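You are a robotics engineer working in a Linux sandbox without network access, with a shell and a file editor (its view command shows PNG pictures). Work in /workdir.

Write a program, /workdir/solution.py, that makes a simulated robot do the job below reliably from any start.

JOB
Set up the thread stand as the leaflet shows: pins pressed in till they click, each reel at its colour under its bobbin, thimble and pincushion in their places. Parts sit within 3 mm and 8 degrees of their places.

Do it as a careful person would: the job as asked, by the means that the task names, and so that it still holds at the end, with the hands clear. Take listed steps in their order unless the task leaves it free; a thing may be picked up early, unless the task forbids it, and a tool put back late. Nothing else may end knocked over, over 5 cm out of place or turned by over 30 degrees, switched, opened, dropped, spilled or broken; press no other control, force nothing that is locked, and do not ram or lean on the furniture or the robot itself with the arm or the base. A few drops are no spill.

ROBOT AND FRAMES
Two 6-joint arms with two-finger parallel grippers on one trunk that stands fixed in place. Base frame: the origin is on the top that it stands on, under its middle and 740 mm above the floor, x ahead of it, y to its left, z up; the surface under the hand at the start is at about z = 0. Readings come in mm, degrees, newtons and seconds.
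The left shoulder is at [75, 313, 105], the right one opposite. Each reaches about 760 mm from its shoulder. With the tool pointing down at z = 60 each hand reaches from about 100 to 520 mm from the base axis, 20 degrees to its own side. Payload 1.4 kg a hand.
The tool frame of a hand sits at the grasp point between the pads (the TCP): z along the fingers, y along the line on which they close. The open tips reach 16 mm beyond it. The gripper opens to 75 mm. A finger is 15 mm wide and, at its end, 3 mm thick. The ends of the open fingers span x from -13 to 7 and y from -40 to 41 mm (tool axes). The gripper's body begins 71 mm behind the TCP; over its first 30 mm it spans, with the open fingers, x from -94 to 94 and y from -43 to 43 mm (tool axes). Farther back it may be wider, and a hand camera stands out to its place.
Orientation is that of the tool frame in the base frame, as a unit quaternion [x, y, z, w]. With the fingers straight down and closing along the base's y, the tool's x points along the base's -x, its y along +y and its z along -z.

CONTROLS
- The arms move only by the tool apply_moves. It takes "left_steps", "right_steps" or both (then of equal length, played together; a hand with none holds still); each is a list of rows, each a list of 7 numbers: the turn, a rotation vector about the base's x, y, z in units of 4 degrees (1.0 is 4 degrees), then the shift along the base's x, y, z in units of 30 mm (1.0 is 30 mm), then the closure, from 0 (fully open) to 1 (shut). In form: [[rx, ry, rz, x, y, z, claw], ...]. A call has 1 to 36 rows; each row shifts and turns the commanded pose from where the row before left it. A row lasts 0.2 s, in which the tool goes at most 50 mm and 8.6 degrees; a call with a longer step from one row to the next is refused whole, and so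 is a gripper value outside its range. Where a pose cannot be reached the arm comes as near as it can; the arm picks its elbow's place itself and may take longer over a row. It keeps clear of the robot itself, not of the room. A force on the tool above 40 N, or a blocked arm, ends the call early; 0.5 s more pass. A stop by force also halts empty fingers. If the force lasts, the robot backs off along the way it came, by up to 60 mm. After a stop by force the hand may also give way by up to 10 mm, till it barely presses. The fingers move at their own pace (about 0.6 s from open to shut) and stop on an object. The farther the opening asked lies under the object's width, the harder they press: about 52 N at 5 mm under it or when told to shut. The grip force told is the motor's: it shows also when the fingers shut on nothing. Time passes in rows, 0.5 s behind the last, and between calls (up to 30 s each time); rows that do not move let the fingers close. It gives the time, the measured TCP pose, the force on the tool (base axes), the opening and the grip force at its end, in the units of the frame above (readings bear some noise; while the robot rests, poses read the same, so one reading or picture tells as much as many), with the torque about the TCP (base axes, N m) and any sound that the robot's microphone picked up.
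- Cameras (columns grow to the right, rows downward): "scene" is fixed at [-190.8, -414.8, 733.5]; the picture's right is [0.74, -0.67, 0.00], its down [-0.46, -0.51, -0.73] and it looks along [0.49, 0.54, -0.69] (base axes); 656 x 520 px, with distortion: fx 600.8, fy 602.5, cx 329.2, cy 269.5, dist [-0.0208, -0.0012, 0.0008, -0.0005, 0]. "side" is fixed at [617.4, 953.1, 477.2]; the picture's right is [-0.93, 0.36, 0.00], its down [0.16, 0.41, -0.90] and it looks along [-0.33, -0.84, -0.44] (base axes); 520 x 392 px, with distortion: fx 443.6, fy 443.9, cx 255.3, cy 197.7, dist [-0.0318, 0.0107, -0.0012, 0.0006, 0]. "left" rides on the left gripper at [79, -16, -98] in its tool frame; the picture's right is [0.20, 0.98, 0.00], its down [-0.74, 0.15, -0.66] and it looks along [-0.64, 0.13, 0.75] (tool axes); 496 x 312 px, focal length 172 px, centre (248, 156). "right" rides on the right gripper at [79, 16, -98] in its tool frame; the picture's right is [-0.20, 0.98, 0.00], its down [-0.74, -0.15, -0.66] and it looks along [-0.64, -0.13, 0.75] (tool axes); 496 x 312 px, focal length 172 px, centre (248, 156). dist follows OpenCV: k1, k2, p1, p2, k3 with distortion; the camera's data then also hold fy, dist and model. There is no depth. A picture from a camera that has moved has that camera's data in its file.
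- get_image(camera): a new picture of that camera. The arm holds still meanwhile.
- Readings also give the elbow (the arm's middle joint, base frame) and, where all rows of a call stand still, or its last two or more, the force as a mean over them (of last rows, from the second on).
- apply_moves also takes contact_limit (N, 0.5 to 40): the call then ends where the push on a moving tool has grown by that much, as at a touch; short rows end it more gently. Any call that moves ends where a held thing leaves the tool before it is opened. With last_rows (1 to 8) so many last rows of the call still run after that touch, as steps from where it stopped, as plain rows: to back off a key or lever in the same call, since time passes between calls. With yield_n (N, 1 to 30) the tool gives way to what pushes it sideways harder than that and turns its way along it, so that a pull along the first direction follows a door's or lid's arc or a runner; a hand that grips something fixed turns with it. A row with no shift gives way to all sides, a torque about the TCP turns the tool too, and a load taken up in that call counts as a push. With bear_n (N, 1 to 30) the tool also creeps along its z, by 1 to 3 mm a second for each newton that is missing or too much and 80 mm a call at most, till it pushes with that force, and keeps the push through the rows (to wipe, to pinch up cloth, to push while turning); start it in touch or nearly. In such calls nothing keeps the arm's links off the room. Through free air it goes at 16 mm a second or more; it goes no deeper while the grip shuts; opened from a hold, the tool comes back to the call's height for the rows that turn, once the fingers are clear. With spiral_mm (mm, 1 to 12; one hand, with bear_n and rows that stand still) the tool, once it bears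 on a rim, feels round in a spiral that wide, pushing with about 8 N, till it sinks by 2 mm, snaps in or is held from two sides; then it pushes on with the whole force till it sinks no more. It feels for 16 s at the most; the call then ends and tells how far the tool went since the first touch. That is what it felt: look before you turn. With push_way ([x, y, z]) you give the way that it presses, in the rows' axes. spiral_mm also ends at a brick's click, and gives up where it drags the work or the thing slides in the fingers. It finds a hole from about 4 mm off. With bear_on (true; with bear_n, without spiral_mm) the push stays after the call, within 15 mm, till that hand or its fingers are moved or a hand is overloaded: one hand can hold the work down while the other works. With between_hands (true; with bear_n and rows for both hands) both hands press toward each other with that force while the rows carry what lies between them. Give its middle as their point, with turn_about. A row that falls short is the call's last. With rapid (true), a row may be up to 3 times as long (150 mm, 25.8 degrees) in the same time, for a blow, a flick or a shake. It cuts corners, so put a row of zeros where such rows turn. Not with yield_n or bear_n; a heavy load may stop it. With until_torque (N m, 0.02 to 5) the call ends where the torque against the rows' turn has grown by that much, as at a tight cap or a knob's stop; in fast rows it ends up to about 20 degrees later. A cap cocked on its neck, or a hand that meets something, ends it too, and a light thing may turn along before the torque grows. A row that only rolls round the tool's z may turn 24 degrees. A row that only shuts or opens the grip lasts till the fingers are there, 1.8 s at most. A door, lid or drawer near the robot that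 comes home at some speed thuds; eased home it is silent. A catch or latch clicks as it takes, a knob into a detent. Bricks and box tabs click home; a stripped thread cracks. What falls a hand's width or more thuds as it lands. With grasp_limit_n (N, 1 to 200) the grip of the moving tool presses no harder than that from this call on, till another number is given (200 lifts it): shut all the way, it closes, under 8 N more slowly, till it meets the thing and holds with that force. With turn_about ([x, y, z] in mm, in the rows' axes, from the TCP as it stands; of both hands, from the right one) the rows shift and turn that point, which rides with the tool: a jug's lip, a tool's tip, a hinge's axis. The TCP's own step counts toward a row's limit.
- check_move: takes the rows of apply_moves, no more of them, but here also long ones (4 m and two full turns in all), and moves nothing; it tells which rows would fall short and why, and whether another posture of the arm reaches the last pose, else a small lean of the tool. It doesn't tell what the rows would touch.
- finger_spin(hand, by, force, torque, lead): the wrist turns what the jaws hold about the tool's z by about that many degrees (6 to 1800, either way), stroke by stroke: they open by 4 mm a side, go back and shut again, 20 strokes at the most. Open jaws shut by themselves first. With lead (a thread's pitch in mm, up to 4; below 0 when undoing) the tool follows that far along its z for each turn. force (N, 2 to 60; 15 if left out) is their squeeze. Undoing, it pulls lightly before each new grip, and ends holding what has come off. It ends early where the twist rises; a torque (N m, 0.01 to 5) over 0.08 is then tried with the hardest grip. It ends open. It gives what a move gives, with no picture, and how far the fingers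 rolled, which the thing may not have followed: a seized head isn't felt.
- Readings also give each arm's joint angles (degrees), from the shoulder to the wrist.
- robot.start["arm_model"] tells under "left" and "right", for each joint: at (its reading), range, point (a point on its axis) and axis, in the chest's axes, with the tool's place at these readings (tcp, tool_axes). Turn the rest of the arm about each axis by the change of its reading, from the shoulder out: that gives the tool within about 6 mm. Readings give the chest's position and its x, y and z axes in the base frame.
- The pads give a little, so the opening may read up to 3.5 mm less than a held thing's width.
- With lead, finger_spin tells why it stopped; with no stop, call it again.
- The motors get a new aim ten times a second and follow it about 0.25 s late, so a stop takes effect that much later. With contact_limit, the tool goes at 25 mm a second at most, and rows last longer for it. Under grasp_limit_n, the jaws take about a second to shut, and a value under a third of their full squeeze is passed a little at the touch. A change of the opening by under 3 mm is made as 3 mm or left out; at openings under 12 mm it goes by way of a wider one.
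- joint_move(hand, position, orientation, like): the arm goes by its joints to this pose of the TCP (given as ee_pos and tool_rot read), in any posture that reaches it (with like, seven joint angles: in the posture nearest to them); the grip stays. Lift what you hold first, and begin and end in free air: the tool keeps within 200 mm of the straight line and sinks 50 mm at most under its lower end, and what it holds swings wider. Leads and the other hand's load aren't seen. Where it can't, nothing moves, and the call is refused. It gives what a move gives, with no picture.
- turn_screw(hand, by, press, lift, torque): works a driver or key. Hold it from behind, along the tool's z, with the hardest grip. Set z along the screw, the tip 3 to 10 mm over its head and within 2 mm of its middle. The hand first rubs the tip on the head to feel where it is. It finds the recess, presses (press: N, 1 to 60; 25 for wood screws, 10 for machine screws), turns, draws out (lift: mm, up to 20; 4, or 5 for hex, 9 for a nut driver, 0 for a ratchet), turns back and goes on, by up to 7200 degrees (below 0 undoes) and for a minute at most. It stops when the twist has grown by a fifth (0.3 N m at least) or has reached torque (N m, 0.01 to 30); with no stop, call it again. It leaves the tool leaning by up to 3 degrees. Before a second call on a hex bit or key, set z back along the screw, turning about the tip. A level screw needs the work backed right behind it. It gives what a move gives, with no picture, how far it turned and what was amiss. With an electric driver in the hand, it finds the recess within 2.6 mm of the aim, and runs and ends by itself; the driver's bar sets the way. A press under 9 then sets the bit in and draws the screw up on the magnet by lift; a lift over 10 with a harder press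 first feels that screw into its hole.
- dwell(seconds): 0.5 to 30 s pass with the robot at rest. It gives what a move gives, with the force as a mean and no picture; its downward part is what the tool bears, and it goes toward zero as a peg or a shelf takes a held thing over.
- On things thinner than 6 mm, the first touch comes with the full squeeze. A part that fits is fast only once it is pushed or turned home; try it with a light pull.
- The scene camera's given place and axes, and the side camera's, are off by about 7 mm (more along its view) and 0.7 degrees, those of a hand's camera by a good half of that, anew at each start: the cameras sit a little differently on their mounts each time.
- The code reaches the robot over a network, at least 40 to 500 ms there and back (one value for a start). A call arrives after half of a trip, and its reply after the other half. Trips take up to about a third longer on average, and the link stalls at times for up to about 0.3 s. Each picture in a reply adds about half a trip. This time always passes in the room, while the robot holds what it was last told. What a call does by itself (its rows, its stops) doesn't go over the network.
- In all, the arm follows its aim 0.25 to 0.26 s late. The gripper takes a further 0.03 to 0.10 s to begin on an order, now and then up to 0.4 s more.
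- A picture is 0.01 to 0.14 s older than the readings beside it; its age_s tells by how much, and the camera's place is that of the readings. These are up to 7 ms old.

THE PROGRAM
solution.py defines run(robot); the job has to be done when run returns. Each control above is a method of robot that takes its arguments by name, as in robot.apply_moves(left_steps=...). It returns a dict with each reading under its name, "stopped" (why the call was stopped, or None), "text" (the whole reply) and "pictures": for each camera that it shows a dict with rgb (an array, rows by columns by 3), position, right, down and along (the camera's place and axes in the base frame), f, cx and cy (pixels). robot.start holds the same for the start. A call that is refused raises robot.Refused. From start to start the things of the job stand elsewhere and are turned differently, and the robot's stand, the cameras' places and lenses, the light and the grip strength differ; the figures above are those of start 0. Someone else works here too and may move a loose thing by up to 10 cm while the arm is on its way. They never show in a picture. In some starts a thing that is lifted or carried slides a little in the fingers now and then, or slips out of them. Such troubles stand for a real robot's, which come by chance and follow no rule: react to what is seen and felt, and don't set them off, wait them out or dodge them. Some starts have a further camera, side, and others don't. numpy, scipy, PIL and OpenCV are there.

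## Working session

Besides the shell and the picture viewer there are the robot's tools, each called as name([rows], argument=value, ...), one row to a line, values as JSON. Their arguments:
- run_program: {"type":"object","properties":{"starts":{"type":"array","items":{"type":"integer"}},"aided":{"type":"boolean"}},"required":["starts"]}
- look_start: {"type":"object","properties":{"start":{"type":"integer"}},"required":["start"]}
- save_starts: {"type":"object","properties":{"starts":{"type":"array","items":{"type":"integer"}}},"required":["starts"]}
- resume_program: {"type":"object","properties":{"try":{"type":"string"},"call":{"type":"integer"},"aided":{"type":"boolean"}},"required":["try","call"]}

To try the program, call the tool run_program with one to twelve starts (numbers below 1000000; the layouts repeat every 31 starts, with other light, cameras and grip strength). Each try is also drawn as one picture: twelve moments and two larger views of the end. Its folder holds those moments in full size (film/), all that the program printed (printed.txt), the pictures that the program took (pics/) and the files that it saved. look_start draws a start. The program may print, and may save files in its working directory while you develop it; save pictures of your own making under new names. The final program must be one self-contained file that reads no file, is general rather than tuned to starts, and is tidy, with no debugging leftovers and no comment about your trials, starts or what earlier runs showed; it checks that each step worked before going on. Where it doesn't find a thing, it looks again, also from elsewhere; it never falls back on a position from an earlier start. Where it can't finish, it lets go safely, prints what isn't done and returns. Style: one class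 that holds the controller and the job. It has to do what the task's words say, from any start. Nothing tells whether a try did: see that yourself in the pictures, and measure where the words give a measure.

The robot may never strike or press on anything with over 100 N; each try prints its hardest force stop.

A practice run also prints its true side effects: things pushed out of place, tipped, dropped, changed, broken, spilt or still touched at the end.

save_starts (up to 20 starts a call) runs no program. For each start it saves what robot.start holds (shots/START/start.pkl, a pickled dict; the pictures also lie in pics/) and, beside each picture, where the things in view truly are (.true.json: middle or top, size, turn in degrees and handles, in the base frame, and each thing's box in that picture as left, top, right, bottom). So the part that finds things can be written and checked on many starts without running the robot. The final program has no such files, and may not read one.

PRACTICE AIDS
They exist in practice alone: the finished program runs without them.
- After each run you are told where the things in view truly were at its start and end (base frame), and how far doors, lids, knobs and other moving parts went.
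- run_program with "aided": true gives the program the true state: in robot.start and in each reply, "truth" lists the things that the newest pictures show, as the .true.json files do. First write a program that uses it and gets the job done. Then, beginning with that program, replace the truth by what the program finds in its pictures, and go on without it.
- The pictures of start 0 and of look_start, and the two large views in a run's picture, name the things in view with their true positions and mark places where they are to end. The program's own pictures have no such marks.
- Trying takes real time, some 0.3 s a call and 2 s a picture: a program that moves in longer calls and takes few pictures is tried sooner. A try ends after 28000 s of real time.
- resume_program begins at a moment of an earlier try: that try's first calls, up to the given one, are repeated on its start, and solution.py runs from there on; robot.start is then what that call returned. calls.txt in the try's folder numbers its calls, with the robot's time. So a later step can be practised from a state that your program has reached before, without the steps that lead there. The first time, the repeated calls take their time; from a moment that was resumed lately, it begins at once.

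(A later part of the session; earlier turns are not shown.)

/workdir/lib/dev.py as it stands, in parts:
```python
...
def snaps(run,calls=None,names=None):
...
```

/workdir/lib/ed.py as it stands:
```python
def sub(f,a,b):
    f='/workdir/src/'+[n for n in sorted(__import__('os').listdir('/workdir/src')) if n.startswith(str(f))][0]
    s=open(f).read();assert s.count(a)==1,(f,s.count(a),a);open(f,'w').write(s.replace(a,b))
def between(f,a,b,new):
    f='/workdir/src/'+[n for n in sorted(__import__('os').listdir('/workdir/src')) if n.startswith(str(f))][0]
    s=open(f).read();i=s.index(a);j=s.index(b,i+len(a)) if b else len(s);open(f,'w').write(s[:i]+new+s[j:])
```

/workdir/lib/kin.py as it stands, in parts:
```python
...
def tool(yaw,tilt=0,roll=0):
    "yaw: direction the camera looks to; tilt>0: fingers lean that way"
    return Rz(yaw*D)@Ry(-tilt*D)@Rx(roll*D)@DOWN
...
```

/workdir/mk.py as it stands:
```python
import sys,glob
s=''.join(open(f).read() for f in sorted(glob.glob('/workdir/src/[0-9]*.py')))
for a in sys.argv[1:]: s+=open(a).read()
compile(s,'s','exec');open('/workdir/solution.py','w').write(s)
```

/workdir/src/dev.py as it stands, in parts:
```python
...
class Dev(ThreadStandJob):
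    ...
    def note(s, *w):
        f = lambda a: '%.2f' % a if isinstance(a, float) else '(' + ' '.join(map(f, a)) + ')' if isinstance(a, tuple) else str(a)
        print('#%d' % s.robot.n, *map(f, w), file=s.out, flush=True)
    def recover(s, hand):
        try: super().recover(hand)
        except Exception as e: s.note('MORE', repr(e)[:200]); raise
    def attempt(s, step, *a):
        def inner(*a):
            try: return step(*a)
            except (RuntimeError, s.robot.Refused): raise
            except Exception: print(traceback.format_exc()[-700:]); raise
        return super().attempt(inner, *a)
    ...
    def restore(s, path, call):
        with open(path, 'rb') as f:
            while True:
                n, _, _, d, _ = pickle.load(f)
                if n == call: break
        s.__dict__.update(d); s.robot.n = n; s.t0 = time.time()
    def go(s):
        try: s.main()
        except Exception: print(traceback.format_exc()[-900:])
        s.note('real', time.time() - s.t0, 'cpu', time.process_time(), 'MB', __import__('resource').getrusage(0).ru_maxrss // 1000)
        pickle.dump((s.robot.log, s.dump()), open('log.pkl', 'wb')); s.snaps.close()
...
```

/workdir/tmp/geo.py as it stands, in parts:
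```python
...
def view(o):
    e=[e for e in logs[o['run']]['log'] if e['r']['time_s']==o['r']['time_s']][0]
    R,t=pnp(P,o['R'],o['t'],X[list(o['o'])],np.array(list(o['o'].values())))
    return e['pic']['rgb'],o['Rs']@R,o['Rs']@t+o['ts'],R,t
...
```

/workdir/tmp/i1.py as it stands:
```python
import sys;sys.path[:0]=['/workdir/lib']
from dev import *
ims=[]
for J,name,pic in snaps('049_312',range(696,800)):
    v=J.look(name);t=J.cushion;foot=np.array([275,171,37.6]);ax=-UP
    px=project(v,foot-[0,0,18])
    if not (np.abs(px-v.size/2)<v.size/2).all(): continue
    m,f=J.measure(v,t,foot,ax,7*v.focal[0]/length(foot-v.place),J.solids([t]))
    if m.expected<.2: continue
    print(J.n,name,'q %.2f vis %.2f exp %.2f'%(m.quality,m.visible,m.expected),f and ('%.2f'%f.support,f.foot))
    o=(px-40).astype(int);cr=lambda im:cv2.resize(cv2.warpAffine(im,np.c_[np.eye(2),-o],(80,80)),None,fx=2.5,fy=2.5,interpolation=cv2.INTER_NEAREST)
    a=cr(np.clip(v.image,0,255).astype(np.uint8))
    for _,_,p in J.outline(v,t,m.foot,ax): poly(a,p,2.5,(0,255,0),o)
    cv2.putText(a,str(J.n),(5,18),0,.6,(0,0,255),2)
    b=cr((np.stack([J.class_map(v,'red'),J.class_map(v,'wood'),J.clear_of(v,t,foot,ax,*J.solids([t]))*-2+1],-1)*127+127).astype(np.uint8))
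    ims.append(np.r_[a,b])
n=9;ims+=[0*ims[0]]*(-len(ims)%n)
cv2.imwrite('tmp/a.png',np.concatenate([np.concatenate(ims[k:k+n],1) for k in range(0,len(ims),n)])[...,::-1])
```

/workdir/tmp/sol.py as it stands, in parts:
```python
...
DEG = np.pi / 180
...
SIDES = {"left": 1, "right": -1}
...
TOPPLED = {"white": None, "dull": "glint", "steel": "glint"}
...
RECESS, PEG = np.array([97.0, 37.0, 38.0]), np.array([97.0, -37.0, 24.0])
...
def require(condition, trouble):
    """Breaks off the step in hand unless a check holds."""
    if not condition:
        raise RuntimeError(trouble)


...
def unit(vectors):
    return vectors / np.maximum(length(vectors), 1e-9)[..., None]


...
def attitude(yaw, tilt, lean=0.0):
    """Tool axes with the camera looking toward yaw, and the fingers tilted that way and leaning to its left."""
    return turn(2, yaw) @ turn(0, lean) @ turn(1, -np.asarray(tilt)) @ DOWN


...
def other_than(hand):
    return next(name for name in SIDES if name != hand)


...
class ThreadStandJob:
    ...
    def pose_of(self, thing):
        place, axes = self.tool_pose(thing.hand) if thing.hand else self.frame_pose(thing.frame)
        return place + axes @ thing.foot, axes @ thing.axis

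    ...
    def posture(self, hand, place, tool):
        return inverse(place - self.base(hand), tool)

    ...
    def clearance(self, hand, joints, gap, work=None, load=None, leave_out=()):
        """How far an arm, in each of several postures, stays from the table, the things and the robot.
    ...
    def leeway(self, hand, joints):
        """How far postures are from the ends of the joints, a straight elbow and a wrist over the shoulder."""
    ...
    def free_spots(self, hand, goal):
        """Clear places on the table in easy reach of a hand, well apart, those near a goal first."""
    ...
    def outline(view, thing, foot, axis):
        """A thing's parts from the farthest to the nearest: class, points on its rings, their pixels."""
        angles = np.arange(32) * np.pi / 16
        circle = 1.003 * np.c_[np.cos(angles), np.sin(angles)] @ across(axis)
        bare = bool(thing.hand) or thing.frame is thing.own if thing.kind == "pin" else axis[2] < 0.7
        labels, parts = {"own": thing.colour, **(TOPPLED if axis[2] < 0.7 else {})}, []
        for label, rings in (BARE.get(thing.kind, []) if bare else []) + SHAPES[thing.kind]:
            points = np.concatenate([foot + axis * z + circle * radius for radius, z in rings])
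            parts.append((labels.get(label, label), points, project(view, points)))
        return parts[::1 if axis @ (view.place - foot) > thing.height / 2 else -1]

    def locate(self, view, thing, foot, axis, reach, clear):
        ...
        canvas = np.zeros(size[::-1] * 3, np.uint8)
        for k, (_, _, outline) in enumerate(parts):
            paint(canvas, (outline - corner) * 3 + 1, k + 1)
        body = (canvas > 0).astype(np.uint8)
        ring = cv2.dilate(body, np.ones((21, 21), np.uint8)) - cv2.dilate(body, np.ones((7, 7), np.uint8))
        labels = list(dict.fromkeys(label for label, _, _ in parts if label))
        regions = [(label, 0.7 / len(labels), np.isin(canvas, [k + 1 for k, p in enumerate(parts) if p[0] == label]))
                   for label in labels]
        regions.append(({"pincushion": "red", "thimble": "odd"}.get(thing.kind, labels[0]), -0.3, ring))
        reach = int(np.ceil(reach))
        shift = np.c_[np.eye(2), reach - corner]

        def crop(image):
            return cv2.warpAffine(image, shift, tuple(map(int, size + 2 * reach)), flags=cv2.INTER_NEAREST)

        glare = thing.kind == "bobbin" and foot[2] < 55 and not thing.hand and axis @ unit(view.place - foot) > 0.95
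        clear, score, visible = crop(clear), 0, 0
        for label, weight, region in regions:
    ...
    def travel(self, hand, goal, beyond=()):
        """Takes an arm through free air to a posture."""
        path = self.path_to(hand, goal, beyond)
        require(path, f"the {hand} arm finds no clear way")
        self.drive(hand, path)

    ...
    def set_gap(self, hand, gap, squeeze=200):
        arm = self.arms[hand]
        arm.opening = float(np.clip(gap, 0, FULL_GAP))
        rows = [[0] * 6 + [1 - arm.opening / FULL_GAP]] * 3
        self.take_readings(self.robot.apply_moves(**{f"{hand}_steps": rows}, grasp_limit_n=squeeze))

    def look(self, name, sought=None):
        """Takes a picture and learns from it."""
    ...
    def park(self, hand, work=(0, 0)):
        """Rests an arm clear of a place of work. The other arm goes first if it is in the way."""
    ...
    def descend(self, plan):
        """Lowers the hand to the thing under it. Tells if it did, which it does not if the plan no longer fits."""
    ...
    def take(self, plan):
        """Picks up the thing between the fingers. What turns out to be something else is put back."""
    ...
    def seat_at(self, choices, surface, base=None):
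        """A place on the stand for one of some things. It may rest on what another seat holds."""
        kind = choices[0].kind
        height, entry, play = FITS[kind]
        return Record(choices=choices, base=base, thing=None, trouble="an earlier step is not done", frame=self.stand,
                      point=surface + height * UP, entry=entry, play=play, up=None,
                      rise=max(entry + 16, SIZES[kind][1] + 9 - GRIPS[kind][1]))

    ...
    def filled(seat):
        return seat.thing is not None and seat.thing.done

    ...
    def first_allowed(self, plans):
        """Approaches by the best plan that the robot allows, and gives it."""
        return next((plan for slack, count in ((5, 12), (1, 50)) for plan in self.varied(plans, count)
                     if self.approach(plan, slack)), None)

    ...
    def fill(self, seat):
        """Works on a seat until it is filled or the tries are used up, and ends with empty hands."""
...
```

View /workdir/tmp/a.png

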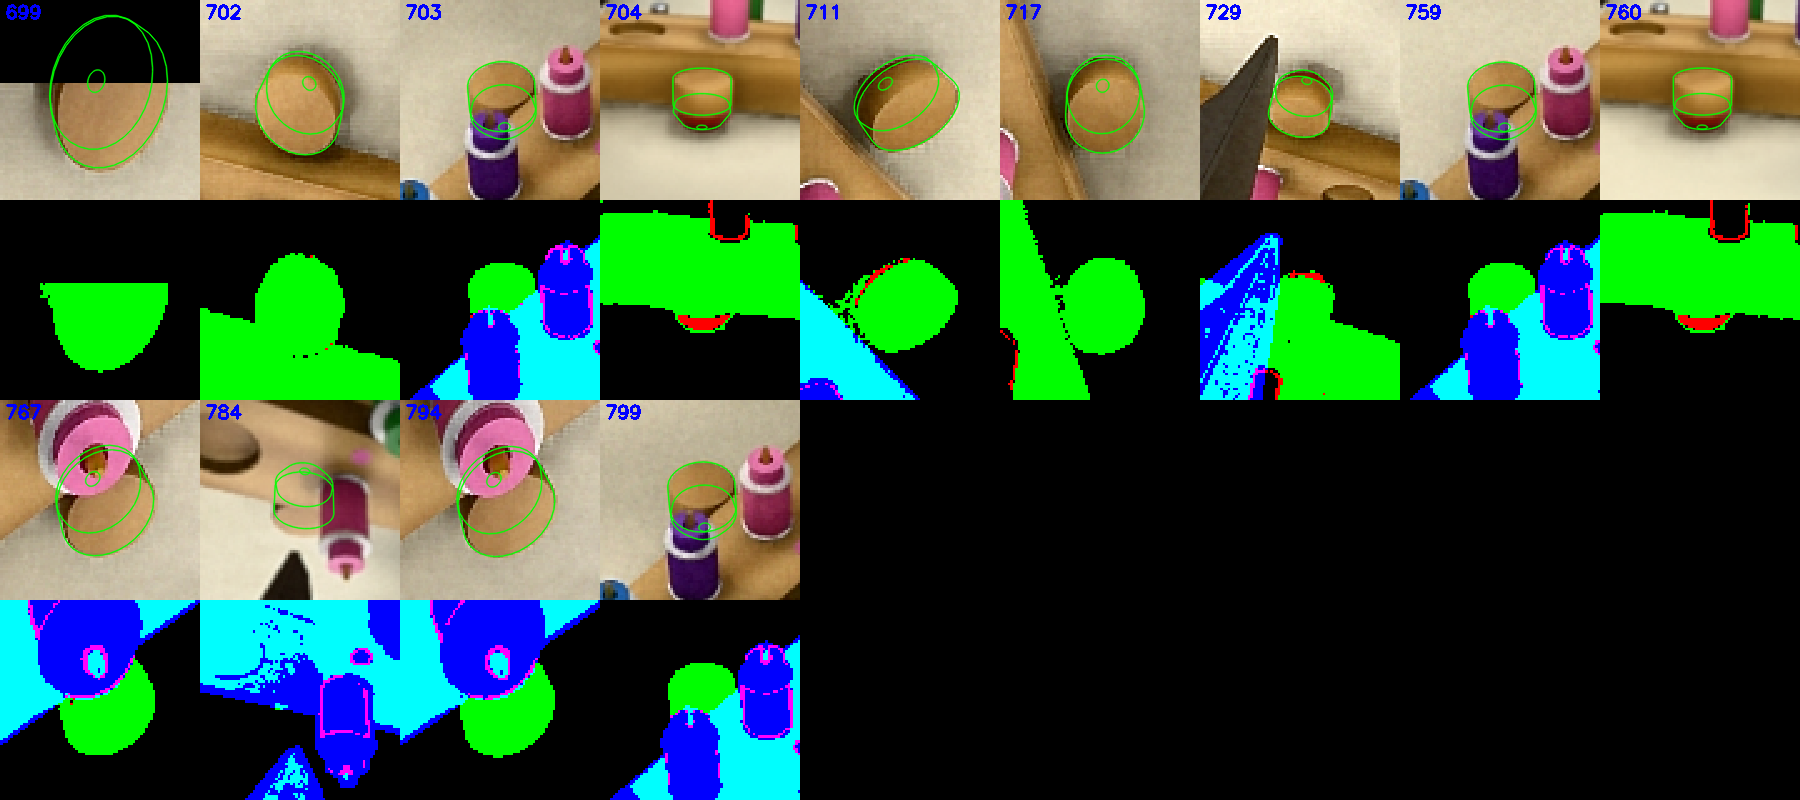

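```bash
cd /workdir && PYTHONPATH=lib python - <<'E'
from ed import *
sub('3_vision','''        labels, parts = {"own": thing.colour, **(TOPPLED if axis[2] < 0.7 else {})}, []
''','''        dome = "red" if axis @ unit(view.place - foot) > -0.75 else None
        labels, parts = {"own": thing.colour, "red": dome, **(TOPPLED if axis[2] < 0.7 else {})}, []
''')
sub('3_vision','''        regions.append(({"pincushion": "red", "thimble": "odd"}.get(thing.kind, labels[0]), -0.3, ring))
''','''        regions.append(("odd" if thing is self.thimble else "red" if "red" in labels else labels[0], -0.3, ring))
''')
E
python tmp/i1.py
cat > tmp/x_inv.py <<'E'

class Inv(Dev):
    """Test harness: lets the cushion or the thimble go over the table, upside down or anyhow, and lets the program recover."""
    def main(s):
        s.restore('/workdir/runs/049_start312/snaps.pkl',696);s.look('left')
        rng=np.random.default_rng(SEED)
        seat=s.seat_at([s.cushion],RECESS)
        for k in range(ROUNDS):
            for _ in range(2): s.fill(seat)
            print(k,s.robot.n,s.filled(seat),seat.trouble)
            if not s.filled(seat) or k==ROUNDS-1: break
            t=s.cushion
            def toss():
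                t.done=False;t.tried=[]
                plans=[p for p in s.plans(t,*s.pose_of(t),seat)]
                plan=s.first_allowed(plans);s.descend(plan);s.take(plan);hand=t.hand
                for _ in range(200):
                    spots=s.free_spots(hand,np.array([rng.uniform(150,400),rng.uniform(-300,300),0]))
                    place=spots[0]+[0,0,rng.uniform(60,130)];tool=attitude(rng.uniform(0,6.28),rng.uniform(-60,75)*DEG)
                    j=s.posture(hand,place,tool)
                    if s.leeway(hand,j)>3*DEG and s.clearance(hand,j[None],60,load=t)>12 and (tool@t.axis)[2]<.6: break
                s.park(other_than(hand),place);s.travel(hand,j);s.note('DROP',t.name,*s.pose_of(t))
                s.set_gap(hand,s.arms[hand].gap+3);s.set_gap(hand,0);require(False,'dropped')
            s.attempt(toss);t.detours=0
        for hand in SIDES: s.park(hand)
SEED,ROUNDS=1,9
def run(robot): Inv(robot).go()
E
python mk.py src/dev.py tmp/x_inv.py
```

```text
699 left q 0.92 vis 0.58 exp 0.62 ('0.93', array([274.15, 171.22,  34.62]))
702 left q 0.78 vis 1.00 exp 1.00 ('0.84', array([274.7 , 170.6 ,  33.97]))
703 scene q 0.90 vis 0.38 exp 0.40 ('1.00', array([267.64, 164.54,  44.86]))
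704 side q 0.78 vis 1.00 exp 1.00 ('0.95', array([273.63, 177.66,  38.75]))
711 left q 0.89 vis 0.96 exp 0.98 ('0.94', array([274.34, 170.24,  35.63]))
717 left q 0.87 vis 1.00 exp 1.00 ('0.79', array([274.44, 171.24,  35.08]))
729 left q 0.58 vis 0.87 exp 0.87 ('0.97', array([274.88, 170.38,  34.65]))
759 scene q 0.90 vis 0.38 exp 0.40 ('1.00', array([271.03, 167.48,  40.74]))
760 side q 0.77 vis 1.00 exp 1.00 ('0.95', array([274.26, 175.25,  37.73]))
767 left q 0.92 vis 0.68 exp 0.72 ('1.00', array([274.14, 169.92,  36.46]))
784 right q 0.20 vis 0.14 exp 0.21 None
794 left q 0.93 vis 0.66 exp 0.71 ('1.00', array([274.55, 168.96,  36.59]))
799 scene q 0.91 vis 0.38 exp 0.40 ('1.00', array([267.61, 164.61,  45.13]))
```

resume_program(try="049_start312", call=696)

```text
start 312: the program ran to its end; ended at 4068 s after 1382 calls; force stops 0; side effects: none; picture: runs/051_start312/film.png
truly, at the start (base frame, mm): thread stand middle [233.0, 72.0, 24.0], turned -4.0 degrees; red cotton reel middle [395.0, 405.0, 21.0], turned -63.0 degrees; red wound bobbin middle [158.0, -199.0, 6.0], turned 46.0 degrees; yellow cotton reel middle [233.0, 310.0, 21.0], turned -105.0 degrees; yellow wound bobbin middle [347.0, -164.0, 6.0], turned -158.0 degrees; green cotton reel middle [486.0, 486.0, 21.0], turned 14.0 degrees; green wound bobbin middle [140.0, -122.0, 6.0], turned 175.0 degrees; blue cotton reel middle [287.0, 215.0, 21.0], turned 88.0 degrees; blue wound bobbin middle [180.0, -47.0, 6.0], turned -103.0 degrees; purple cotton reel middle [393.0, 209.0, 21.0], turned 19.0 degrees; purple wound bobbin middle [96.0, -74.0, 6.0], turned -128.0 degrees; pink cotton reel middle [382.0, 323.0, 21.0], turned -177.0 degrees; pink wound bobbin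 middle [317.0, -108.0, 6.0], turned -166.0 degrees; steel thimble middle [181.0, 310.0, 11.0], turned -159.0 degrees; red pincushion middle [230.0, 431.0, 19.0], turned -101.0 degrees; brass reel pin middle [416.0, -103.0, 48.0], turned -98.0 degrees
truly, at the end (base frame, mm): thread stand middle [233.0, 72.0, 24.0], turned -5.0 degrees; red cotton reel middle [126.0, 47.0, 47.0], turned -152.0 degrees; red wound bobbin middle [125.0, 48.0, 74.0], turned 33.0 degrees; yellow cotton reel middle [192.0, 42.0, 47.0], turned 172.0 degrees; yellow wound bobbin middle [191.0, 43.0, 74.0], turned -99.0 degrees; green cotton reel middle [255.0, 37.0, 47.0], turned -59.0 degrees; green wound bobbin middle [255.0, 36.0, 74.0], turned -172.0 degrees; blue cotton reel middle [132.0, 120.0, 71.0], turned 41.0 degrees; blue wound bobbin middle [132.0, 120.0, 98.0], turned -88.0 degrees; purple cotton reel middle [197.0, 116.0, 71.0], turned -19.0 degrees; purple wound bobbin middle [196.0, 116.0, 98.0], turned -94.0 degrees; pink cotton reel middle [262.0, 111.0, 71.0], turned 131.0 degrees; pink wound bobbin middle [261.0, 111.0, 98.0], turned -151.0 degrees; steel thimble middle [327.0, 26.0, 35.0], turned 167.0 degrees; red pincushion middle [333.0, 100.0, 57.0], turned 148.0 degrees; brass reel pin middle [126.0, 47.0, 50.0], turned -60.0 degrees
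0 812 True it did not get to its seat
1 1205 True it did not get to its seat
2 1270 True it did not get to its seat
3 1392 True it did not get to its seat
4 1466 True it did not get to its seat
5 1654 True it did not get to its seat
6 1839 True it did not get to its seat
7 2011 True it did not get to its seat
8 2075 True it did not get to its seat
```

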